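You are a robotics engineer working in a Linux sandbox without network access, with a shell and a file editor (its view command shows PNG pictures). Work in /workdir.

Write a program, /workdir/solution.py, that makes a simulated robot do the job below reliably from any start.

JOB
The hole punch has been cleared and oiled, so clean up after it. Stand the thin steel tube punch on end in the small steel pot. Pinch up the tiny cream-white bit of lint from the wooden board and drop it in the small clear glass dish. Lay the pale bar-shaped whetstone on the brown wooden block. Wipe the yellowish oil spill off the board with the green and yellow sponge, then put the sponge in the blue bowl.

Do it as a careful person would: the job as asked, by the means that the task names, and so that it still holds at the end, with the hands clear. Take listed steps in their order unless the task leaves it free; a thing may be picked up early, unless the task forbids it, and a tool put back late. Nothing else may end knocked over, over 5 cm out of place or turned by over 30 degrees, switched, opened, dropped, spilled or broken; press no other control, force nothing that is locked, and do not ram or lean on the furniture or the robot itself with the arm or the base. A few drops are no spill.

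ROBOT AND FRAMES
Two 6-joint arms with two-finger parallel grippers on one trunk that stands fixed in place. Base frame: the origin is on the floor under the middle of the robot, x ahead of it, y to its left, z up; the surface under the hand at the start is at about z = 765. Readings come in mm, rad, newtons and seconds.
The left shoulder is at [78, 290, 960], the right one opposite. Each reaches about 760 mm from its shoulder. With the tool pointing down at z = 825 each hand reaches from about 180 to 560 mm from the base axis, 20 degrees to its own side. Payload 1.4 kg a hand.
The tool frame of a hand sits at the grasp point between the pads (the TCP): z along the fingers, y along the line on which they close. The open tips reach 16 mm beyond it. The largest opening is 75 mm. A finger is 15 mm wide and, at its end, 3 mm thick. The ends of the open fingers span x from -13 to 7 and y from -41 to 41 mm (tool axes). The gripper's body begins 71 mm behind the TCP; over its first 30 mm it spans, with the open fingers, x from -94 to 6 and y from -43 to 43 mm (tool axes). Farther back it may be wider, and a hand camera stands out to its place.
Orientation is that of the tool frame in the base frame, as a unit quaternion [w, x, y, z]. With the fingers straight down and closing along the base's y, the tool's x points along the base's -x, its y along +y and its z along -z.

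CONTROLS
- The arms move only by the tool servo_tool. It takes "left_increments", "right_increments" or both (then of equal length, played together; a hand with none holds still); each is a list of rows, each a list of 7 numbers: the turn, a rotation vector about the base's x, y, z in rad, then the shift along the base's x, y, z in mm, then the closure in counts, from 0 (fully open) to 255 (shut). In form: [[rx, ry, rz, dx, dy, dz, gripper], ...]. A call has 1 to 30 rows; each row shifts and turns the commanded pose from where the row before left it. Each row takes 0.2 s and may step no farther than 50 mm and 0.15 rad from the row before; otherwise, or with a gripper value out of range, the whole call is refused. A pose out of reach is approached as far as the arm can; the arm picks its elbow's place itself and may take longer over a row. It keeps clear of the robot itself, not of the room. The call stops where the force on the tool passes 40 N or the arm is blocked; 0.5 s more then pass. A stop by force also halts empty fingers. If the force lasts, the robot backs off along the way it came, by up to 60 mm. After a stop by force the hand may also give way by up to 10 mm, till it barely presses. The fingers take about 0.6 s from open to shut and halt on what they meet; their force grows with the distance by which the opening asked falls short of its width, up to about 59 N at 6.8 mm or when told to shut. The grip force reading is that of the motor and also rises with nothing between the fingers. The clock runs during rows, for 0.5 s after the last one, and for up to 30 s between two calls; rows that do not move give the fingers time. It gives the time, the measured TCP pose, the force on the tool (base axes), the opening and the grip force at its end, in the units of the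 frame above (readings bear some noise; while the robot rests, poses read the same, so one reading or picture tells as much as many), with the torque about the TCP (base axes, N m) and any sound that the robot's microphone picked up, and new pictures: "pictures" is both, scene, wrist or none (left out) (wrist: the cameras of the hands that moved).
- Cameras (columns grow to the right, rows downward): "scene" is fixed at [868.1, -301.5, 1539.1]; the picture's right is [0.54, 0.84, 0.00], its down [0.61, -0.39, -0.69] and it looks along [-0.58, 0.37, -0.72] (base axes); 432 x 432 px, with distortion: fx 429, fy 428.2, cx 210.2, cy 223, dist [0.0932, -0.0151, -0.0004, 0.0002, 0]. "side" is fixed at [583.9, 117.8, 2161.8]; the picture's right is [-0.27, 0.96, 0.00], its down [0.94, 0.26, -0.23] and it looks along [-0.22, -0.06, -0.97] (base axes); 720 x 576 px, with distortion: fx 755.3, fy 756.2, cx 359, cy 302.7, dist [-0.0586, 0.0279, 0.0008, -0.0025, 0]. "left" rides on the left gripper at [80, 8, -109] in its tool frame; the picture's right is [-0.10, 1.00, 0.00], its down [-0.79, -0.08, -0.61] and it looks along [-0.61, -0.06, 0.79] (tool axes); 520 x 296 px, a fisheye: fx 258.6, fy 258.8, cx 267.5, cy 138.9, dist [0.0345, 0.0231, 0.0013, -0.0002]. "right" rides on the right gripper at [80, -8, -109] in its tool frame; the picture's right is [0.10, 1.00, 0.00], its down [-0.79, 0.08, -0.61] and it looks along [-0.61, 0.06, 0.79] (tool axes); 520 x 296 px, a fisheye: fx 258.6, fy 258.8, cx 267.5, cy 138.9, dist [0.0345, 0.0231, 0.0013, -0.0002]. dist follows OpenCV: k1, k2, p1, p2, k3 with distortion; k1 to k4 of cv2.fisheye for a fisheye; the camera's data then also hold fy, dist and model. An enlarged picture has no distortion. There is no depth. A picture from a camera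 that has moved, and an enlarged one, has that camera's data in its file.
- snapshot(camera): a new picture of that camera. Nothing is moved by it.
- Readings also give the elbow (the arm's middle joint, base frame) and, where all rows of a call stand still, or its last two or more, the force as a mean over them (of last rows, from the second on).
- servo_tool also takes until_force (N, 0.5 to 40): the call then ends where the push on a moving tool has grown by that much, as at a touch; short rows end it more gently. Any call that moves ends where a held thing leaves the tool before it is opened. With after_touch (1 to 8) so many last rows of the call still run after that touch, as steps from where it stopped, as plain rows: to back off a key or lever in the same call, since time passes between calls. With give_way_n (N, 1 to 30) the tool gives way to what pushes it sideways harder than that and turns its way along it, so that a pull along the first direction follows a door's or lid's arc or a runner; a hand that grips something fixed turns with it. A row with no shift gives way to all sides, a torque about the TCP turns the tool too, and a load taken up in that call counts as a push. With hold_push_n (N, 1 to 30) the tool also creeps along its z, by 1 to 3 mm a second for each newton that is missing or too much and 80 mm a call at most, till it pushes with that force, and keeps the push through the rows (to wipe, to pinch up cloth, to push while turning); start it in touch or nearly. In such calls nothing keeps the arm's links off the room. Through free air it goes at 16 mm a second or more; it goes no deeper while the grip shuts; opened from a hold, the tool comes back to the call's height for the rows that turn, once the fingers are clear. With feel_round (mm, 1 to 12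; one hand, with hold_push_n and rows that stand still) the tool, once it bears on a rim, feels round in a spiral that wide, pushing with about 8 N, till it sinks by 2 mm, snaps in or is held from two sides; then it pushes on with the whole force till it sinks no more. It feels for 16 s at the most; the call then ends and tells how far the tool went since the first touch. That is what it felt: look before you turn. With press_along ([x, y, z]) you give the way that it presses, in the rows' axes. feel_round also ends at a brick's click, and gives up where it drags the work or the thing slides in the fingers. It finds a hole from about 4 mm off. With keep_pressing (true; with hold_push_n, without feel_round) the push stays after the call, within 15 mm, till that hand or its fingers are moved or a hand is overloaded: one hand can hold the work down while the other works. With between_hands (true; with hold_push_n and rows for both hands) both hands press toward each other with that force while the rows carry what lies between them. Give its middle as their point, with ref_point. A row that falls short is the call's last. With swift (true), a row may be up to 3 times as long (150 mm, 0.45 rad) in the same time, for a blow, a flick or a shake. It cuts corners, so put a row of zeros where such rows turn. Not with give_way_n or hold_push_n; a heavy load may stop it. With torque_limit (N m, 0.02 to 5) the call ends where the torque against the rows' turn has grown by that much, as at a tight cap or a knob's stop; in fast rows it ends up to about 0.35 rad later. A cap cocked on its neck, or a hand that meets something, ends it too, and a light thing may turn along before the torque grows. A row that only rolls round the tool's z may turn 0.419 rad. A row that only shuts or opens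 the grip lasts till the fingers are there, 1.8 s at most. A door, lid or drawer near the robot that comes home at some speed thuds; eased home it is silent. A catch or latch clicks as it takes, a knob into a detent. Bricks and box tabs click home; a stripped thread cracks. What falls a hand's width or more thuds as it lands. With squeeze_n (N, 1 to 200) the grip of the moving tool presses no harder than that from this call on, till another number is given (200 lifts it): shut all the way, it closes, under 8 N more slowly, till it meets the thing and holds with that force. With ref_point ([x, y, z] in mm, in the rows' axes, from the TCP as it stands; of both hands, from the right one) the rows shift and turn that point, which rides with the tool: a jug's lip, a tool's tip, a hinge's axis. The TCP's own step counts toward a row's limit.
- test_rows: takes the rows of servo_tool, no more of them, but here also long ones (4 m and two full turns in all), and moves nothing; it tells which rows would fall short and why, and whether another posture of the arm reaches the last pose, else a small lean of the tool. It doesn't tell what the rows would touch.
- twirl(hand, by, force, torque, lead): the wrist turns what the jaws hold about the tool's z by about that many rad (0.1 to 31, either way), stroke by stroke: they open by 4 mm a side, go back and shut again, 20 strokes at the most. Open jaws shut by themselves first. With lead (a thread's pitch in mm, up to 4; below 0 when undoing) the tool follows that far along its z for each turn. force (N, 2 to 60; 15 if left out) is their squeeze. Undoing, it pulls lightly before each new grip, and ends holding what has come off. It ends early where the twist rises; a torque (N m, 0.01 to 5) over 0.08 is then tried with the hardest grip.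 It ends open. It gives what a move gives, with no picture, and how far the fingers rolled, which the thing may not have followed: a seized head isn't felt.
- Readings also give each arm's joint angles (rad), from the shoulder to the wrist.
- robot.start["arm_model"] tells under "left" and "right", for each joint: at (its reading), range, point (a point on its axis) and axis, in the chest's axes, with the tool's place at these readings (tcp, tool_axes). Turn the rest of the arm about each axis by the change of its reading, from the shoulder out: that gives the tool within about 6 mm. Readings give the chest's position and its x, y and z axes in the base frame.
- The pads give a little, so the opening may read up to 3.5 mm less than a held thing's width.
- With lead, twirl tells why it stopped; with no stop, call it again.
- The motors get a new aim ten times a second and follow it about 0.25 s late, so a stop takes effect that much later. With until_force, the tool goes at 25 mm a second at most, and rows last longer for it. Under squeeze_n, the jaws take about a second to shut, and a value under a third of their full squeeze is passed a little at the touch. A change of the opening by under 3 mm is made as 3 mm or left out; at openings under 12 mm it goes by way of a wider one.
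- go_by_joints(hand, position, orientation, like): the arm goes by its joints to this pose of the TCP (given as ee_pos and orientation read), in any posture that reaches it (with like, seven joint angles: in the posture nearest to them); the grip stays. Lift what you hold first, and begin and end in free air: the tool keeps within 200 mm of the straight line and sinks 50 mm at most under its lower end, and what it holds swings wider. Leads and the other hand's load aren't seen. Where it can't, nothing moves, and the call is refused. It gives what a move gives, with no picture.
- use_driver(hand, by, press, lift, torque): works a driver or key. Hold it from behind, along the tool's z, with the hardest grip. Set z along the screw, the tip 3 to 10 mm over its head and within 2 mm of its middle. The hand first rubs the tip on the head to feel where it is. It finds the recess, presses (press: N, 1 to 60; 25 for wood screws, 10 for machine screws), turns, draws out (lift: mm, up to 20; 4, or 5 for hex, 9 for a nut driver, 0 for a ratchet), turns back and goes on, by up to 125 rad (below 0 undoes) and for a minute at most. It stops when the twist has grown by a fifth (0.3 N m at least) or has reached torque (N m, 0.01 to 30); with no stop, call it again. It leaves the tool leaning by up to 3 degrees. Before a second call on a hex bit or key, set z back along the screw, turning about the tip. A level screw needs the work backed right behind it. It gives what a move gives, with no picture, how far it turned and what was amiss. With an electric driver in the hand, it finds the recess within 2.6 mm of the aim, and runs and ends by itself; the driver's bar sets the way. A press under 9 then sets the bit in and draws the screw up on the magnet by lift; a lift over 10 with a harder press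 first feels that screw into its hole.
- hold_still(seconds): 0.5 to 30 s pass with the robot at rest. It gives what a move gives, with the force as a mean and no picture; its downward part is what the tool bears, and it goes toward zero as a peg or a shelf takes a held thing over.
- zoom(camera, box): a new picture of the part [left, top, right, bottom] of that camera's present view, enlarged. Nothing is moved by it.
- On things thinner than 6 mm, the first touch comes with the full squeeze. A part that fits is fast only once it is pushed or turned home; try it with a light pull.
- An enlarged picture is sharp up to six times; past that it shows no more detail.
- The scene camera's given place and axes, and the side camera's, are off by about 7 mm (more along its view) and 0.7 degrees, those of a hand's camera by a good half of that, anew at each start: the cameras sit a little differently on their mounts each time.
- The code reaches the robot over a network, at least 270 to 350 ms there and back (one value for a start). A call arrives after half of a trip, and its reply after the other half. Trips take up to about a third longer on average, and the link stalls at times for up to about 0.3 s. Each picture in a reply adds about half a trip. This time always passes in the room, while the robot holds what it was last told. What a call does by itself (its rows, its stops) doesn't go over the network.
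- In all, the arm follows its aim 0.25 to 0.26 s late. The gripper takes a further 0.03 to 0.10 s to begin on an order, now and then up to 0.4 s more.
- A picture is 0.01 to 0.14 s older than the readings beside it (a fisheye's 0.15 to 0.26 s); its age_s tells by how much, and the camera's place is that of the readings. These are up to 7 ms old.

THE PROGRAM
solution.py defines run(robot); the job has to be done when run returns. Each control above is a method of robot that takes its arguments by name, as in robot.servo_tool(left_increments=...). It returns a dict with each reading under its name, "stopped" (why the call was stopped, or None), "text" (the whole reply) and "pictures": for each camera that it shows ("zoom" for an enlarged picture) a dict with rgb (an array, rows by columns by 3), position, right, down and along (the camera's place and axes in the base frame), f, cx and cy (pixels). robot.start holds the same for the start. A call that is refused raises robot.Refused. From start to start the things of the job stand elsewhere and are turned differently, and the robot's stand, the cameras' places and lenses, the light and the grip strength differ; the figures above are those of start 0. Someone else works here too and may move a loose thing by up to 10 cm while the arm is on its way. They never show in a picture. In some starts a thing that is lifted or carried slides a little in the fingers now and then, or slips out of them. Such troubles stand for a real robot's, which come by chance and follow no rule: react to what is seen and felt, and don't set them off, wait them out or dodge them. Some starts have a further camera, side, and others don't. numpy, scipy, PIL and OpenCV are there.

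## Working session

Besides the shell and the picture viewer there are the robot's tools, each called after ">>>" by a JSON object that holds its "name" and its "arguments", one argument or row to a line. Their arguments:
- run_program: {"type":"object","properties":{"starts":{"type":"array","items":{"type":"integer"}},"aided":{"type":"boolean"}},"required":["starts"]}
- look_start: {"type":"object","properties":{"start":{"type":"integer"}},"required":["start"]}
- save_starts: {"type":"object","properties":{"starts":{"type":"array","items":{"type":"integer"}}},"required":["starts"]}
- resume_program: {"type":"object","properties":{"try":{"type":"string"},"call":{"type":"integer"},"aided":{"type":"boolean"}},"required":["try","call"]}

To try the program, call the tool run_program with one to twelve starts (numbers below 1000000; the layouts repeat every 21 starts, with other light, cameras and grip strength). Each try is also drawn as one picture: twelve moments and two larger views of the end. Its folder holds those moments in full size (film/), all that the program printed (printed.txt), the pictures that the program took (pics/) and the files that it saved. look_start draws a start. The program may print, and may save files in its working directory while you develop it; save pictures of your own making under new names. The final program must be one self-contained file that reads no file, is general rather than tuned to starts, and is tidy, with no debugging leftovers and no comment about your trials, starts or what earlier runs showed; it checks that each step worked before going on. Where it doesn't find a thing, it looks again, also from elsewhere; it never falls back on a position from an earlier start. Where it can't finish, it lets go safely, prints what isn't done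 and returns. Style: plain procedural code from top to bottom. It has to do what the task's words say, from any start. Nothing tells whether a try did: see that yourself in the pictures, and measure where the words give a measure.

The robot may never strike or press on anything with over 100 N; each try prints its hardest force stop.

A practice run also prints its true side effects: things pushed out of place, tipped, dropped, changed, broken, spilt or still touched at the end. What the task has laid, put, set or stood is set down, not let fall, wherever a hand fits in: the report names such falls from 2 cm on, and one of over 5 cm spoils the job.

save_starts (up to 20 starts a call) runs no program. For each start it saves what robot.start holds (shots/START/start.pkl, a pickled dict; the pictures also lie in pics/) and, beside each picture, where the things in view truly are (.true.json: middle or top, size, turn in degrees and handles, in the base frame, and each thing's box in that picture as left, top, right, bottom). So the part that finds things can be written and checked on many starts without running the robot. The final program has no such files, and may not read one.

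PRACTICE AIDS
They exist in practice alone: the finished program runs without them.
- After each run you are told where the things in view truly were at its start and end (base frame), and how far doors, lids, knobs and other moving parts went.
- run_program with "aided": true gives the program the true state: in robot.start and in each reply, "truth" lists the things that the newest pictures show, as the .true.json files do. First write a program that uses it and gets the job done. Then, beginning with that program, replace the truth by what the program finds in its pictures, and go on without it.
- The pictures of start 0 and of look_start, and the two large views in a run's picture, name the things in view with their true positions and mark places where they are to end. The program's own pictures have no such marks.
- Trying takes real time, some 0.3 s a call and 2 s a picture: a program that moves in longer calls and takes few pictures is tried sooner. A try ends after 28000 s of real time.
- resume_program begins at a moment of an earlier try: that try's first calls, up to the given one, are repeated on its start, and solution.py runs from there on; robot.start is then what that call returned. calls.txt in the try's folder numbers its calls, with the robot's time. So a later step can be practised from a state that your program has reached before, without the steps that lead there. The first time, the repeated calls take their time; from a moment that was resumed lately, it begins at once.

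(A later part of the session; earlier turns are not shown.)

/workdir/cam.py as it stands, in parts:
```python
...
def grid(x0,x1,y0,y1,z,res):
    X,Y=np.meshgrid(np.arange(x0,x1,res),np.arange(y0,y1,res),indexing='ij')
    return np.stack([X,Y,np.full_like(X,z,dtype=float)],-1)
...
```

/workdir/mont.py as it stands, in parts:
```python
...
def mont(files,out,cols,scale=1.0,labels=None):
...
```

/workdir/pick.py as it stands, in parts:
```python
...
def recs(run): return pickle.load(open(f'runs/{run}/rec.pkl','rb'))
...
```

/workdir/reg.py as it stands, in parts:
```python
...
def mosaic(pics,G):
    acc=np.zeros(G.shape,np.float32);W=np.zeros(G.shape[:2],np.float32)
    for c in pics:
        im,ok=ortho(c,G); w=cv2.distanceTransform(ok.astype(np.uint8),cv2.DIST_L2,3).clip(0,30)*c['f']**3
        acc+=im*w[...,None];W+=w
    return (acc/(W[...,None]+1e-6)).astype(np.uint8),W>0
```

```bash
cd /workdir; ls; ls runs; cat devlib.py; echo ------; cat e3.py
```

```text
cam.py
devlib.py
e1.py
e2.py
e3.py
kin.py
lg.sh
mont.py
obs.pkl
pick.py
pics
r1.py
r2.py
r3.py
r4.py
r5.py
r6.py
ref.npy
ref.py
reg.py
runs
shots
solution.py
start0
tab.py
v
003_start0
004_start0
005_start2
005_start3
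006_start1
006_start11
006_start13
006_start18
006_start20
006_start5
006_start6
006_start9
import numpy as np, cv2, pickle, time
from scipy.spatial.transform import Rotation as Rot
LOG=open('log.txt','w'); REC=[]
def log(*a):
    print(*a,file=LOG,flush=True)
DOWN=np.diag([-1.,1,-1])
def orient(yaw,pitch=0):
    return Rot.from_euler('ZY',[yaw,-pitch],degrees=True).as_matrix()@DOWN
def rot_of(r,h):
    w,x,y,z=r[h+'_orientation']; return Rot.from_quat([x,y,z,w]).as_matrix()
S={'r':None,'g':{'left':0,'right':0},'n':0}
def show(r,h,tag=''):
    R=rot_of(r,h); e=Rot.from_matrix(R@DOWN.T).as_euler('ZYX',degrees=True)
    extra=[l for l in r['text'].split('\n') if not l.startswith(('left_','right_','chest','t:','left joints','right joints'))]
    log(S['n'],tag,h[0],'t',r['t'],'p',r[h+'_ee_pos'],'ypr',(e*[1,-1,1]).round(1),'F',r[h+'_contact_force'],'T',r[h+'_torque'],'w',r[h+'_width'],'g',r[h+'_grasp_force'],'stop',r['stopped'],extra)
def call(robot,h,rows,tag='',**k):
    r=robot.servo_tool(**{h+'_increments':[[float(v) for v in x] for x in rows]},**k); S['r']=r; S['n']+=1; S['g'][h]=rows[-1][6]
    show(r,h,tag); REC.append((S['n'],tag,h,{a:b for a,b in r.items() if a!='pictures'},r.get('pictures'))); return r
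def move(robot,h,p,R=None,g=None,step=30,turn=0.12,tag='',settle=0,**k):
    r=S['r']; p0=np.array(r[h+'_ee_pos']); R0=rot_of(r,h)
    d=np.asarray(p,float)-p0; w=np.zeros(3) if R is None else Rot.from_matrix(R@R0.T).as_rotvec()
    n=max(1,int(np.ceil(max(np.linalg.norm(d)/step,np.linalg.norm(w)/turn))))
    g=S['g'][h] if g is None else g
    rows=[[*(w/n),*(d/n),g]]*n+[[0]*6+[g]]*settle
    while len(rows)>30:
        call(robot,h,rows[:30]); rows=rows[30:]
    return call(robot,h,rows,tag+f' ->{np.round(p,1)}',**k)
def proj(c,P):
    d=np.asarray(P,float)-c['position']; x,y,z=d@c['right'],d@c['down'],d@c['along']
    return c['cx']+c['f']*x/z, c['cy']+c['f']*y/z
def zoom_at(robot,cam,P,half,tag=''):
    c=robot.start['pictures'][cam]; u,v=proj(c,P); h=half*c['f']/np.linalg.norm(np.array(P)-c['position'])
    try: r=robot.zoom(camera=cam,box=[int(u-h),int(v-h),int(u+h),int(v+h)])
    except robot.Refused as e: log('refused',e); return
    S['n']+=1; REC.append((S['n'],tag,cam,{'truth':r.get('truth')},r['pictures'])); log(S['n'],'zoom',cam,tag); return r
def truth(r): return {t['name']:t for t in r['truth']}
def save(): pickle.dump(REC,open('rec.pkl','wb'))
------
def az(h,p): return np.degrees(np.arctan2(p[1]-(300 if h=='left' else -300),p[0]-60))
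def tiles(robot):
    c=robot.start['pictures']['scene']; n=c['rgb'].shape[0]
    P=np.array([[x,y,765] for x in range(200,741,20) for y in range(-420,481,20)]); U=np.array([proj(c,p) for p in P])
    U=U[((U>=0)&(U<n)).all(1)]; size=int(300*c['f']/np.linalg.norm(P.mean(0)-c['position']))
    lo,hi=U.min(0),U.max(0); k=np.ceil((hi-lo)/size).astype(int); size=int(((hi-lo)/k).max())+4
    for u in np.linspace(lo[0],hi[0]-size,k[0]):
        for v in np.linspace(lo[1],hi[1]-size,k[1]):
            u0,v0=int(np.clip(u,0,n-size)),int(np.clip(v,0,n-size))
            if ((U>[u0,v0])&(U<[u0+size,v0+size])).all(1).sum()>12:
                r=robot.zoom(camera='scene',box=[u0,v0,u0+size,v0+size]); S['n']+=1; REC.append((S['n'],'tile','scene',{'truth':r.get('truth')},r['pictures']))
def look(robot,h,name,P,head,pitch,tool,g=0):
    R=orient(head,pitch); move(robot,h,np.array(P)-R@tool,R,g=g,step=48,turn=.145,pictures='wrist',tag=name)
def run(robot):
  try:
    S['r']=robot.start; T=truth(robot.start); C=lambda n:np.array(T[n]['centre'])
    REC.append((0,'start','scene',{a:b for a,b in robot.start.items() if a!='pictures'},robot.start['pictures']))
    rows={}
    for h,s in(('left',1),('right',-1)):
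        d=np.array([209,513*s,960])-S['r'][h+'_ee_pos']; w=Rot.from_matrix(orient(55*s,15)@rot_of(S['r'],h).T).as_rotvec()
        rows[h+'_increments']=[[*(w/12),*(d/12),0]]*12
    S['r']=robot.servo_tool(**rows)
    tiles(robot)
    sh=C('glass dish')-[400,13,774]
    h='right'; P=np.array([268,-240,768.])+sh
    look(robot,h,'punch',P,40,-5,[0,0,120])
    look(robot,h,'punch2',P+[7,15,0],64,-28,[-20,0,55],150)
    p=C('tool pot')+[0,0,25]; look(robot,h,'pot',p,az(h,p),15,[-15,45,115])
    move(robot,h,[230,-400,930],orient(-20,15),step=48,turn=.145)
    h='left'; p=np.array([260,50,767.])+sh
    look(robot,h,'lint',p,-35,0,[0,0,110])
    look(robot,h,'lint2',p,-35,0,[0,0,30],170)
    p=C('glass dish'); look(robot,h,'dish',p,-30,10,[5,0,80],235)
    p=C('burnishing block'); look(robot,h,'block',p,az(h,p),25,[-60,0,160])
    p=C('whetstone')+[0,0,20]; look(robot,h,'stone',p,0,10,[-60,0,140])
    p=C('water bowl')+[0,0,28]; look(robot,h,'bowl',p,0,10,[-40,90,90])
    p=C('sponge')+[0,0,16]; look(robot,h,'sponge',p,0,0,[-10,0,100])
  finally: save()
```

```bash
cd /workdir; cat kin.py; echo ------; cat cam.py; echo ------; cat reg.py; echo -----; cat r6.py; echo ----; cat r4.py | head -30; cat pick.py mont.py tab.py lg.sh
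```

```text
import numpy as np,pickle
from scipy.spatial.transform import Rotation as Rot
def model(st,h):
    m=st['arm_model'][h]; k=[0,1,3,4,5,6]
    C=np.array(st['chest position'])
    ax=np.array(m['axis'])[k]; ax/=np.linalg.norm(ax,axis=1)[:,None]
    return dict(at=np.array(m['at'])[k],rng=np.array(m['range'])[k],pt=np.array(m['point'])[k]+C,ax=ax,tcp=np.array(m['tcp'])+C,R=Rot.from_matrix(np.array(m['tool_axes']).T).as_matrix())
def rod(a,t):
    K=np.array([[0,-a[2],a[1]],[a[2],0,-a[0]],[-a[1],a[0],0]])
    return np.eye(3)+np.sin(t)*K+(1-np.cos(t))*K@K
def fk(m,q):
    R=np.eye(3);t=np.zeros(3);A=[];P=[]
    for i in range(6):
        A.append(R@m['ax'][i]);P.append(R@m['pt'][i]+t)
        Ri=rod(m['ax'][i],q[i]-m['at'][i]); t=t+R@(m['pt'][i]-Ri@m['pt'][i]); R=R@Ri
    p=R@m['tcp']+t; A=np.array(A);P=np.array(P)
    return p,R@m['R'],np.vstack([np.cross(A,p-P).T,A.T]),P
def ik(m,p,R,q=None,margin=0.03):
    q=m['at'].copy() if q is None else q.copy()
    W=np.array([1,1,1,200,200,200.])
    for it in range(60):
        p0,R0,J,_=fk(m,q)
        e=np.r_[p-p0,Rot.from_matrix(R@R0.T).as_rotvec()]*W
        if np.linalg.norm(e)<0.2: break
        J=J*W[:,None]
        dq=np.linalg.solve(J.T@J+25*np.eye(6),J.T@e)
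        dq*=min(1,0.4/np.abs(dq).max())
        q=np.clip(q+dq,m['rng'][:,0]+margin,m['rng'][:,1]-margin)
    return q,np.linalg.norm(e)
DOWN=np.diag([-1.,1,-1])
def orient(yaw,pitch=0,roll=0):
    # yaw about z, pitch: fingers point outward (along yaw) by pitch
    return (Rot.from_euler('z',yaw,degrees=True)*Rot.from_euler('y',-pitch,degrees=True)).as_matrix()@DOWN@Rot.from_euler('z',roll,degrees=True).as_matrix()
------
import numpy as np,cv2,pickle,json
from scipy.spatial.transform import Rotation as Rot
from scipy.optimize import least_squares
def axes(c): return np.array([c['right'],c['down'],c['along']],float)
def project(c,P):
    d=(np.asarray(P,float)-c['position'])@axes(c).T
    z=np.maximum(d[...,2],1e-3); x,y=d[...,0]/z,d[...,1]/z
    k=c.get('dist')
    if k is not None:
        r2=x*x+y*y
        if c['model']=='fisheye':
            r=np.sqrt(r2)+1e-9; t=np.arctan(r); t2=t*t
            s=t*(1+t2*(k[0]+t2*(k[1]+t2*(k[2]+t2*k[3]))))/r; x,y=x*s,y*s
        else:
            r2=np.minimum(r2,1.5)
            s=1+r2*(k[0]+r2*(k[1]+r2*k[4])); x,y=x*s+2*k[2]*x*y+k[3]*(r2+2*x*x),y*s+k[2]*(r2+2*y*y)+2*k[3]*x*y
    return np.stack([c['cx']+c['f']*x,c['cy']+c.get('fy',c['f'])*y],-1)
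def grid(x0,x1,y0,y1,z,res):
    X,Y=np.meshgrid(np.arange(x0,x1,res),np.arange(y0,y1,res),indexing='ij')
    return np.stack([X,Y,np.full_like(X,z,dtype=float)],-1)
def ortho(c,G):
    uv=project(c,G).astype(np.float32); h,w=c['rgb'].shape[:2]
    ok=(uv[...,0]>0)&(uv[...,0]<w-1)&(uv[...,1]>0)&(uv[...,1]<h-1)
    uv[~ok]=-10
    return cv2.remap(c['rgb'],uv[...,0],uv[...,1],cv2.INTER_LINEAR),ok
def moved(c,v,about=None):
    R=Rot.from_rotvec(v[:3]).as_matrix(); o=np.array(c['position'],float) if about is None else np.array(about,float)
    n=dict(c); n['position']=o+R@(c['position']-o)+v[3:]
    for k in('right','down','along'): n[k]=R@np.array(c[k],float)
    return n
def load(png):
    c=json.load(open(png[:-4]+'.json')); c={k:(np.array(v) if isinstance(v,list) else v) for k,v in c.items()}
    c['rgb']=cv2.imread(png)[...,::-1].copy(); return c
def hp(im,s1=1,s2=6):
    g=np.log(im.astype(np.float32).mean(2)+12)
    return cv2.GaussianBlur(g,(0,0),s1)-cv2.GaussianBlur(g,(0,0),s2)
def register(c,G,ref,refok,about,stages=((24,24),(20,8),(16,4),(16,3))):
    res=G[1,0,0]-G[0,0,0]; B=hp(ref); v=np.zeros(6)
    for hw,sr in stages:
        cc=moved(c,v,about); im,ok=ortho(cc,G); A=hp(im)
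        ok=ok&(np.linalg.norm(G-cc['position'],axis=-1)<4*(cc['position'][2]-765)+30)&(np.linalg.norm(G-cc['position'],axis=-1)<600)
        P=[];U=[]
        for i in range(hw+sr,G.shape[0]-hw-sr,hw//2):
            for j in range(hw+sr,G.shape[1]-hw-sr,hw//2):
                if not ok[i-hw:i+hw+1,j-hw:j+hw+1].all() or not refok[i,j]: continue
                m=cv2.matchTemplate(B[i-hw-sr:i+hw+sr+1,j-hw-sr:j+hw+sr+1],A[i-hw:i+hw+1,j-hw:j+hw+1],cv2.TM_CCOEFF_NORMED)
                _,mx,_,(b,a)=cv2.minMaxLoc(m)
                if mx<0.45 or not(0<a<2*sr and 0<b<2*sr): continue
                da=0.5*(m[a-1,b]-m[a+1,b])/(m[a-1,b]+m[a+1,b]-2*mx-1e-9); db=0.5*(m[a,b-1]-m[a,b+1])/(m[a,b-1]+m[a,b+1]-2*mx-1e-9)
                P.append(G[i,j]+[(a+da-sr)*res,(b+db-sr)*res,0]); U.append(project(cc,G[i,j]))
        if len(P)<8: return None,0
        P=np.array(P);U=np.array(U)
        for fs in((6,2) if sr>6 else (0.7,)):
            f=lambda x:np.r_[(project(moved(c,x,about),P)-U).ravel(),x[:3]*8,x[3:]/25]
            v=least_squares(f,v,loss='cauchy',f_scale=fs,x_scale=[.01]*3+[2]*3).x
    e=np.linalg.norm(project(moved(c,v,about),P)-U,axis=1)
    return v,int((e<1).sum())
------
from cam import *
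from kin import model,fk
from r4 import toolcam
BOARD=765.
def texture(im,ok,s1,s2):
    g=np.log(im.astype(np.float32).mean(2)+12); w=ok.astype(np.float32)
    b=lambda s:cv2.GaussianBlur(g*w,(0,0),s)/(cv2.GaussianBlur(w,(0,0),s)+1e-4)
    return np.tanh((b(s1)-b(s2))*w/0.08)
def handmask(tc,width):
    m=np.zeros(tc['rgb'].shape[:2],np.uint8)
    for s in(-1,1):
        P=[[x,s*(width/2+y),z] for x,y,z in[(14,-7,18),(14,10,18),(14,36,-55),(14,-7,-55),(-80,-7,-55),(-80,36,-55)]]
        cv2.fillConvexPoly(m,cv2.convexHull(project(tc,np.array(P)).astype(np.int32)),1)
    m[205:]=1
    return m
def matches(c,mask,G,ref,refok,hw,sr,stride):
    res=G[1,0,0]-G[0,0,0]
    im,ok=ortho(c,G); d=np.linalg.norm(G-c['position'],axis=-1)
    ok&=(d<3*(c['position'][2]-BOARD))&(ortho(dict(c,rgb=mask),G)[0]==0)&refok
    A=texture(im,ok,0.8,5);B=cv2.copyMakeBorder(texture(ref,refok,0.8,5),sr,sr,sr,sr,0)
    P=[];Q=[]
    for i in range(hw,G.shape[0]-hw,stride):
        for j in range(hw,G.shape[1]-hw,stride):
            if ok[i-hw:i+hw+1,j-hw:j+hw+1].mean()<0.85: continue
            m=cv2.matchTemplate(B[i-hw:i+hw+2*sr+1,j-hw:j+hw+2*sr+1],A[i-hw:i+hw+1,j-hw:j+hw+1],cv2.TM_CCOEFF_NORMED)
            _,mx,_,(b,a)=cv2.minMaxLoc(m)
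            if mx<0.4 or not(0<a<2*sr and 0<b<2*sr): continue
            da=0.5*(m[a-1,b]-m[a+1,b])/(m[a-1,b]+m[a+1,b]-2*mx-1e-9); db=0.5*(m[a,b-1]-m[a,b+1])/(m[a,b-1]+m[a,b+1]-2*mx-1e-9)
            P.append(G[i,j]+[(a+da-sr)*res,(b+db-sr)*res,0]); Q.append(G[i,j])
    return np.array(P),np.array(Q)
def register2(c,mask,G,ref,refok,about,verbose=False):
    v=np.zeros(6)
    for k,hw,sr,stride,tol in((2,12,26,5,4),(2,12,8,6,2.5),(1,18,5,10,1.2)):
        cc=moved(c,v,about)
        P,Q=matches(cc,mask,G[::k,::k],cv2.GaussianBlur(ref,(0,0),.35*k)[::k,::k],refok[::k,::k],hw,sr,stride)
        if len(P)<12: return None,0,None,None
        H,inl=cv2.findHomography(Q[:,:2],P[:,:2],cv2.RANSAC,tol,maxIters=3000)
        if H is None: return None,0,None,None
        inl=inl.ravel()>0; 
        if verbose: print(len(P),inl.sum(),end=' | ')
        P=P[inl];U=project(cc,Q[inl])
        f=lambda x:np.r_[(project(moved(c,x,about),P)-U).ravel(),x[:3]*40,x[3:]/8]
        v=least_squares(f,v,loss='soft_l1',x_scale=[.01]*3+[2]*3).x
    return v,len(P),P,U
def mosaic(pics,G):
    acc=np.zeros(G.shape,np.float32);W=np.zeros(G.shape[:2],np.float32)
    for c in pics:
        im,ok=ortho(c,G); w=cv2.distanceTransform(ok.astype(np.uint8),cv2.DIST_L2,3).clip(0,30)*c['f']**3
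        acc+=im*w[...,None];W+=w
    return (acc/(W[...,None]+1e-6)).astype(np.uint8),W>0
-----
from reg import *
from tab import truth
np.set_printoptions(suppress=True,linewidth=200,precision=1)
OBS=pickle.load(open('obs.pkl','rb'))
EDGE=np.array([(40.3,12),(41.3,10),(42.2,5),(43,0),(44,-5),(45,-10),(46.7,-15),(48.5,-20),(50.5,-25),(52.5,-30)])
def mount(tc,grey):
    i=[[6,s*(y-1.2),z] for s in(-1,1) for y,z in EDGE]; o=[[6,s*(y+1.2),z] for s in(-1,1) for y,z in EDGE]
    i+=[[6,s*38.6,12] for s in(-1,1)]*4; o+=[[6,s*38.6,17.5] for s in(-1,1)]*4
    i+=[[6,s*y,z] for s in(-1,1) for y,z in((37.3,10),(36.4,5),(35.4,0),(34.4,-5))]; o+=[[6,s*y,z] for s in(-1,1) for y,z in((35,10),(34,5),(33,0),(32,-5))]
    P=np.array([i,o]); best=np.zeros(3); g=cv2.GaussianBlur(np.log(grey.astype(np.float32)+10),(0,0),0.6)
    A=axes(tc)
    for steps in([np.arange(-11,11.1,.5)]*2+[np.arange(-10,10.1,2)],[np.arange(-.6,.61,.2)]*2+[np.arange(-2,2.1,.5)]):
        D=best+np.stack(np.meshgrid(*steps),-1).reshape(-1,3)@A
        uv=project(tc,P[:,None]-D[None,:,None]).astype(np.float32)
        a,b=[cv2.remap(g,u[...,0],u[...,1],cv2.INTER_LINEAR) for u in uv]
        sc=np.clip(b-a,-.3,.9).mean(1); best=D[sc.argmax()]
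    return best,sc.max()
def onplane(C,d,P,z):
    r=(P-C)@Rot.from_rotvec(d[:3]).as_matrix().T; o=C+d[3:]; return o+r*((z-o[2])/r[...,2:])
def handpose(M,r,h,dq):
    q=np.array(r[h+'_joint angles'])[[0,1,3,4,5,6]]
    p0,R0,J,_=fk(M,q); e=J@dq
    w,x,y,z=r[h+'_orientation']; R=Rot.from_quat([x,y,z,w]).as_matrix()
    p1,R1,_,_=fk(M,q+dq)
    return r[h+'_ee_pos']+p1-p0,R1@R0.T@R
def wc(tc,p,R,m):
    c=dict(tc); c['position']=p+R@(tc['position']+m)
    for k in('right','down','along'): c[k]=R@tc[k]
    return c
if __name__=='__main__':
 for run,(fix,obs) in OBS.items():
    s=int(run[-1]); st=pickle.load(open(f'shots/{s}/start.pkl','rb')); M={h:model(st,h) for h in('left','right')}
    mt={}
    for h in M:
        o=[x for x in obs if x[1]==h and x[2][h+'_width']>74][:4]
        for x in o: print(h,*mount(toolcam(x[2],h,x[3]),x[3]['rgb'].mean(2)))
        mt[h],sc=mount(toolcam(o[0][2],h,o[0][3]),np.mean([x[3]['rgb'].mean(2) for x in o],0)); print('mount',h,mt[h],sc)
    obs=[x for x in obs if len(x[4])>50]
    for name,use in(('all',obs),('first4',[x for h in M for x in [y for y in obs if y[1]==h][:4]]),('first2',[x for h in M for x in [y for y in obs if y[1]==h][:2]])):
        D=[(h,r,toolcam(r,h,c),P[::len(P)//40],U[::len(P)//40]) for n,h,r,c,P,U in use]
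        sig=np.r_[[.008]*3,[5]*3,[.015,.015,.015,.04,.04,.05]*2]
        def res(x):
            x=x*sig; out=[]
            for h,r,tc,P,U in D:
                p,R=handpose(M[h],r,h,x[6:12] if h=='left' else x[12:])
                out.append((project(wc(tc,p,R,mt[h]),onplane(fix['position'],x[:6],P,BOARD))-U).ravel()/4)
            return np.r_[np.concatenate(out),x/sig]
        x=least_squares(res,np.zeros(18)).x*sig
        print(run,name,'cam',np.degrees(x[:3]).round(2),x[3:6],'L',np.degrees(x[6:12]),'R',np.degrees(x[12:]))
        T=json.load(open(f'shots/{s}/pics/000_scene.true.json'))['things']; c2=moved(st['pictures']['scene'],x[:6])
        print('  box err px',[(project(c2,t['centre'])-[(t['box'][0]+t['box'][2])/2,(t['box'][1]+t['box'][3])/2]).round(1).tolist() for t in T if t['name'] in('fine hole punch','glass dish','sponge','burnishing block')])
        E=[]
        for n,h,r,c,P,U in obs:
            p,R=handpose(M[h],r,h,x[6:12] if h=='left' else x[12:]); cc=wc(toolcam(r,h,c),p,R,mt[h]); W=onplane(fix['position'],x[:6],P,BOARD)
            v=least_squares(lambda v:np.r_[(project(moved(cc,v,p),W)-U).ravel(),v[:3]*40,v[3:]/4],np.zeros(6),x_scale=[.01]*3+[2]*3).x
            E.append(f"{n}{h[0]}:{np.degrees(np.linalg.norm(v[:3])):.1f}/{v[3]:.0f},{v[4]:.0f},{v[5]:.0f}")
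        print('  ',' '.join(E))
----
from cam import *
np.set_printoptions(suppress=True,linewidth=200,precision=1)
def toolcam(st,h,c=None):
    w,x,y,z=st[h+'_orientation']; R=Rot.from_quat([x,y,z,w]).as_matrix(); c=dict(c or st['pictures'][h])
    c['position']=R.T@(c['position']-st[h+'_ee_pos'])
    for k in('right','down','along'): c[k]=R.T@c[k]
    return c
if __name__=='__main__':
  Y,Z=np.meshgrid(np.arange(-90,90,.25),np.arange(30,-80,-.25)); G=np.stack([np.full_like(Y,6),Y,Z],-1)
  out=[]
  for h in('left','right'):
    ims=[];cs=[]
    for s in range(40):
        st=pickle.load(open(f'shots/{s}/start.pkl','rb')); c=toolcam(st,h); cs.append(c)
        ims.append(ortho(c,G)[0])
    print(h,np.mean([c['position'] for c in cs],0),np.std([c['position'] for c in cs],0))
    g=[np.log(i.mean(2).astype(np.float32)+10) for i in ims]; ref=np.median(g,0).astype(np.float32)
    for it in range(2):
        Ws=[]
        for a in g:
            W=np.eye(2,3,dtype=np.float32)
            m=cv2.matchTemplate(a,ref[50:330,70:-70],cv2.TM_CCOEFF_NORMED); l=cv2.minMaxLoc(m)[3]; W[:,2]=l[0]-70,l[1]-50; Ws.append(W)
        m=np.mean(Ws,0)[:,2]
        for W in Ws: W[:,2]-=m
        ref=np.median([cv2.warpAffine(a,W,a.shape[::-1],flags=cv2.INTER_LINEAR|cv2.WARP_INVERSE_MAP,borderMode=cv2.BORDER_REPLICATE) for a,W in zip(g,Ws)],0).astype(np.float32)
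    print('shift std mm',np.std(Ws,0)[:,2]/4,'max',np.abs(np.array(Ws)[:,:,2]).max(0)/4)
    dark=ref<(np.log(75))
    for z in(18,17,16,15,14,12,10,5,0,-5,-10,-20,-30,-40,-50,-55,-60):
        row=dark[int((30-z)*4)].astype(int); e=np.flatnonzero(np.diff(row)); print(z,e/4-90+.125)
    out.append(np.clip(np.exp(ref)*2,0,255).astype(np.uint8))
import pickle,sys
from mont import mont
def recs(run): return pickle.load(open(f'runs/{run}/rec.pkl','rb'))
if __name__=='__main__':
    run=sys.argv[1]; R={r[0]:r for r in recs(run)}; ims=[];labs=[]
    for a in sys.argv[4:]:
        n,_,c=a.partition(':'); p=R[int(n)][4]
        k=c or ('zoom' if 'zoom' in p else R[int(n)][2])
        if k not in p: print('none',a,list(p)); continue
        ims.append(p[k]['rgb'][...,::-1].copy()); labs.append(a)
    mont(ims,'v/a.png',int(sys.argv[2]),float(sys.argv[3]),labs)
import cv2,numpy as np,sys
def mont(files,out,cols,scale=1.0,labels=None):
    ims=[cv2.imread(f) if isinstance(f,str) else f for f in files]
    ims=[cv2.resize(i,None,fx=scale,fy=scale,interpolation=cv2.INTER_CUBIC if scale>1 else cv2.INTER_AREA) for i in ims]
    h=max(i.shape[0] for i in ims); w=max(i.shape[1] for i in ims)
    rows=(len(ims)+cols-1)//cols
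    M=np.zeros((rows*h,cols*w,3),np.uint8)
    for k,i in enumerate(ims):
        r,c=divmod(k,cols); M[r*h:r*h+i.shape[0],c*w:c*w+i.shape[1]]=i
        lab=labels[k] if labels else (files[k].split('/')[-1] if isinstance(files[k],str) else str(k))
        cv2.putText(M,str(lab),(c*w+3,r*h+14),0,0.5,(0,255,255),1)
    cv2.imwrite(out,M)
if __name__=='__main__':
    mont(sys.argv[4:],sys.argv[1],int(sys.argv[2]),float(sys.argv[3]))
import json,glob,os,pickle
def truth(s):
    T={}
    for f in sorted(glob.glob(f'shots/{s}/pics/*.true.json')):
        for t in json.load(open(f))['things']:
            T[t['name']]=t
    return T
if __name__=='__main__':
  names=set()
  for s in range(40):
    T=truth(s); names|=set(T)
    st=pickle.load(open(f'shots/{s}/start.pkl','rb'))
    print(s, list(st['pictures']), st['left_ee_pos'],st['right_ee_pos'],st['chest position'], st['pictures']['scene']['position'],st['pictures']['scene']['rgb'].shape, st['pictures']['scene']['f'],st['pictures']['left']['rgb'].shape,st['pictures']['left']['f'])
  print(names)
  for n in sorted(names):
    print('==',n)
    for s in range(23):
        t=truth(s).get(n)
        if t: print(s,t['centre'],t.get('size'),t.get('yaw'),t.get('tilt'),t.get('foot_top_z'),t.get('corners') if n=='sponge' else '', t.get('top_z',''))
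sed -E "s/stop None \[\]//; s/ T \[[^]]*\]//; s/stop stopped in.*force on the tool changed.*/TOUCH/; s/'size': \[[^]]*\], //; s/'corners.*//; s/  +/ /g; s/, /,/g" $1 | grep -v zoom | cut -c1-${2:-200}
```

```bash
cd /workdir; bash lg.sh runs/006_start18/log.txt 260; cat runs/006_start18/calls.txt | head -8; cat runs/006_start18/printed.txt | head; python -c "
from pick import *
for r in recs('006_start18'): print(r[0],r[1],r[2],list(r[4]) if r[4] else None)
"
```

```text
11 punch ->[ 376. -233.3 887.5] r t 12.1 p [378.8,-237.6,889.2] ypr [39.5 -4.6 -0.3] F [-6.6,-1.6,-1.3] w 74.9 g 0.1 
12 punch2 ->[ 378.6 -217.7 826. ] r t 14.2 p [377.9,-215.7,825.9] ypr [ 63.6 -27.4 0.4] F [-5.2,-2.4,1.2] w 30.4 g 0.1 
13 pot ->[ 475.6 -269.3 922.2] r t 17.1 p [477.0,-270.8,916.9] ypr [11.5 13.2 -0.4] F [5.6,1.0,1.2] w 74.9 g 0.1 
14 ->[ 230 -400 930] r t 19.3 p [232.9,-400.8,934.7] ypr [-20.3 16. -0.4] F [4.5,-1.7,1.5] w 74.9 g 0.0 
15 lint ->[360. 50. 877.] l t 22.4 p [361.6,52.6,879.0] ypr [-34.4 0.4 -0. ] F [-8.2,6.3,-1.1] w 74.9 g 0.1 
16 lint2 ->[360. 50. 797.] l t 23.9 p [363.0,47.8,799.6] ypr [-35.2 0.1 -0.1] F [-2.3,3.6,1.6] w 24.7 g 0.0 
17 dish ->[492.2 17.5 853.7] l t 25.5 p [489.9,13.2,854.8] ypr [-30.5 10.9 -0.2] F [-9.9,5.3,-0.3] w 4.9 g 0.0 
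18 block ->[535.4 -26. 895.7] l t 27.3 p [507.1,1.8,863.6] ypr [-31.5 15.8 -0.1] F [-5.5,4.1,-0.4] w 74.9 g 0.0 stop None ["left hand out of reach,approached as far as the arm can: row 1 (row 1: the arm can't take that pose from this posture; short by 14.0 mm 
19 stone ->[515.6 130. 935.5] l t 28.6 p [497.2,18.5,840.6] ypr [-30. 10.8 0. ] F [-6.0,2.1,-2.0] w 74.9 g 0.1 stop stopped in row 2 (left hand): the force on the tool passed its limit at 40 N (the readings are from after the stop); the commanded pose is now t
20 bowl ->[515. 146. 902.7] l t 30.5 p [508.9,141.6,894.0] ypr [-1. 7.8 0.1] F [13.2,-4.1,2.8] w 74.9 g 0.0 stop None ['stops so far: 1,the hardest at 40 N']
21 sponge ->[316. 261. 897.] l t 32.5 p [322.0,261.6,904.6] ypr [0.5 1.8 0.5] F [4.6,-2.2,0.6] w 74.9 g 0.2 stop None ['stops so far: 1,the hardest at 40 N']
1 3.1 s servo_tool
2 3.6 s zoom
3 4.2 s zoom
4 4.7 s zoom
5 5.3 s zoom
6 5.9 s zoom
7 6.5 s zoom
8 7.0 s zoom
0 start scene ['scene', 'right', 'left', 'side']
1 tile scene ['zoom']
2 tile scene ['zoom']
3 tile scene ['zoom']
4 tile scene ['zoom']
5 tile scene ['zoom']
6 tile scene ['zoom']
7 tile scene ['zoom']
8 tile scene ['zoom']
9 tile scene ['zoom']
10 tile scene ['zoom']
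11 punch ->[ 376.  -233.3  887.5] right ['right']
12 punch2 ->[ 378.6 -217.7  826. ] right ['right']
13 pot ->[ 475.6 -269.3  922.2] right ['right']
14  ->[ 230 -400  930] right None
15 lint ->[360.  50. 877.] left ['left']
16 lint2 ->[360.  50. 797.] left ['left']
17 dish ->[492.2  17.5 853.7] left ['left']
18 block ->[535.4 -26.  895.7] left ['left']
19 stone ->[515.6 130.  935.5] left ['left']
20 bowl ->[515.  146.  902.7] left ['left']
21 sponge ->[316. 261. 897.] left ['left']
```

View /workdir/runs/006_start18/film.png

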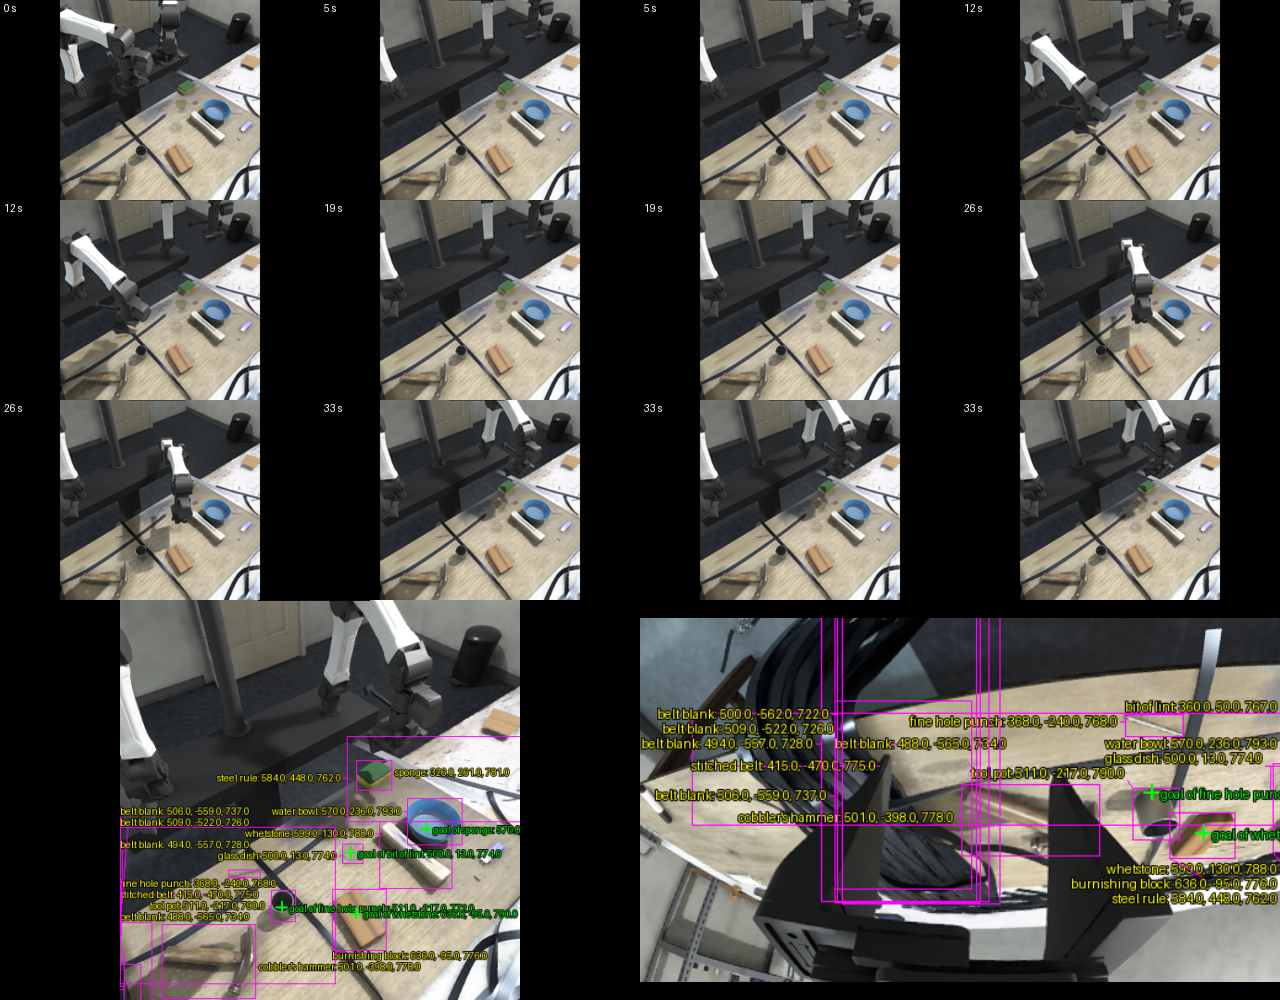

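```bash
cd /workdir; python -c "
from pick import *
for r in recs('006_start18'):
    if r[0] in (17,18,19): print(r[3]['text'][:1500]); print()
"; grep -l "out of reach" runs/006*/log.txt
```

```text
t: 25.5
left_ee_pos: [489.9, 13.2, 854.8]
left_orientation: [0.091, 0.262, 0.96, -0.027]
left_contact_force: [-9.9, 5.3, -0.3]
left_torque: [-0.01, -0.1, 0.03]
left_width: 4.9
left_grasp_force: 0.0
left_joint angles: [0.586, 1.199, 0.0, 0.44, 1.312, 1.576, 0.052]
left_elbow: [282.0, 152.9, 1056.0]
right_ee_pos: [232.5, -400.8, 934.5]
right_orientation: [0.135, 0.176, 0.975, -0.029]
right_contact_force: [2.8, -0.9, 0.8]
right_torque: [-0.1, -0.02, -0.05]
right_width: 74.9
right_grasp_force: 0.2
right_joint angles: [-0.525, -0.367, 0.0, 2.292, 0.939, 1.532, -0.162]
right_elbow: [-4.1, -263.0, 1207.0]
left joints allow a turn about the tool's z of: [2.094, -1.92]
chest position: [-0.1, 0.1, 960.2]
chest axes: [[1.0, 0.0, 0.0], [0.0, 1.0, 0.0], [0.0, 0.0, 1.0]]

t: 27.3
left_ee_pos: [507.1, 1.8, 863.6]
left_orientation: [0.132, 0.269, 0.953, -0.038]
left_contact_force: [-5.5, 4.1, -0.4]
left_torque: [-0.15, -0.16, 0.01]
left_width: 74.9
left_grasp_force: 0.0
left_joint angles: [0.588, 1.239, 0.0, 0.33, 1.299, 1.578, 0.037]
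left_elbow: [284.1, 151.0, 1046.1]
left hand out of reach, approached as far as the arm can: row 1 (row 1: the arm can't take that pose from this posture; short by 14.0 mm and 0.035 rad)
right_ee_pos: [232.5, -400.8, 934.4]
right_orientation: [0.135, 0.176, 0.975, -0.029]
right_contact_force: [3.0, -0.1, 1.1]
right_torque: [-0.06, -0.01, -0.05]
right_width: 74.9
right_grasp_force: 0.1
right_joint angles: [-0.525, -0.367, 0.0, 2.292, 0.939, 1.532, -0.162]
right_elbow: [-4.1, -263.0, 1207.0]
left joints allow a turn about the tool's z of: [2.094, -2.094]
chest position: [-0.1, 0.1, 960.2]
chest axes: [[1.0, 0.0, 0.0], [0.0, 1.0, 0.0], [0.0, 0.0, 1.0]]

t: 28.6
left_ee_pos: [497.2, 18.5, 840.6]
left_orientation: [0.091, 0.258, 0.962, -0.024]
left_contact_force: [-6.0, 2.1, -2.0]
left_torque: [0.04, -0.04, 0.03]
left_width: 74.9
left_grasp_force: 0.1
left_joint angles: [0.572, 1.229, 0.0, 0.438, 1.288, 1.581, 0.047]
left_elbow: [285.9, 155.0, 1049.1]
right_ee_pos: [232.9, -400.4, 934.4]
right_orientation: [0.135, 0.174, 0.975, -0.029]
right_contact_force: [-1.8, -0.1, -1.4]
right_torque: [0.02, 0.03, 0.09]
right_width: 74.9
right_grasp_force: 0.2
right_joint angles: [-0.522, -0.367, 0.0, 2.292, 0.939, 1.536, -0.162]
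right_elbow: [-4.1, -263.0, 1207.0]
left joints allow a turn about the tool's z of: [2.094, -2.094]
chest position: [-0.1, 0.1, 960.2]
chest axes: [[1.0, 0.0001, 0.0], [-0.0001, 1.0, 0.0001], [0.0, -0.0001, 1.0]]
stops so far: 1, the hardest at 40 N
stopped in row 2 (left hand): the force on the tool passed its limit at 40 N (the readings are from after the stop); the commanded pose is now the measured one

runs/006_start11/log.txt
runs/006_start13/log.txt
runs/006_start18/log.txt
runs/006_start9/log.txt
```

```bash
cd /workdir; cat > d1.py <<'E'
from reg import *
from pick import recs
from mont import mont
import sys
ims=[];labs=[]
for s in sys.argv[1:]:
    R=recs(f'006_start{s}'); T=[r[4]['zoom'] for r in R if r[1]=='tile']
    G=grid(150,780,-480,560,765,1.25); im,ok=mosaic(T,G); ims.append(im[...,::-1].copy()); labs.append(f'{s} n={len(T)} f={T[0]["f"]:.0f} pos={np.round(T[0]["position"])}')
mont(ims,'v/a.png',2,1,labs)
E
python d1.py 1 5 6 9 11 13
```

```text
(no output)
```

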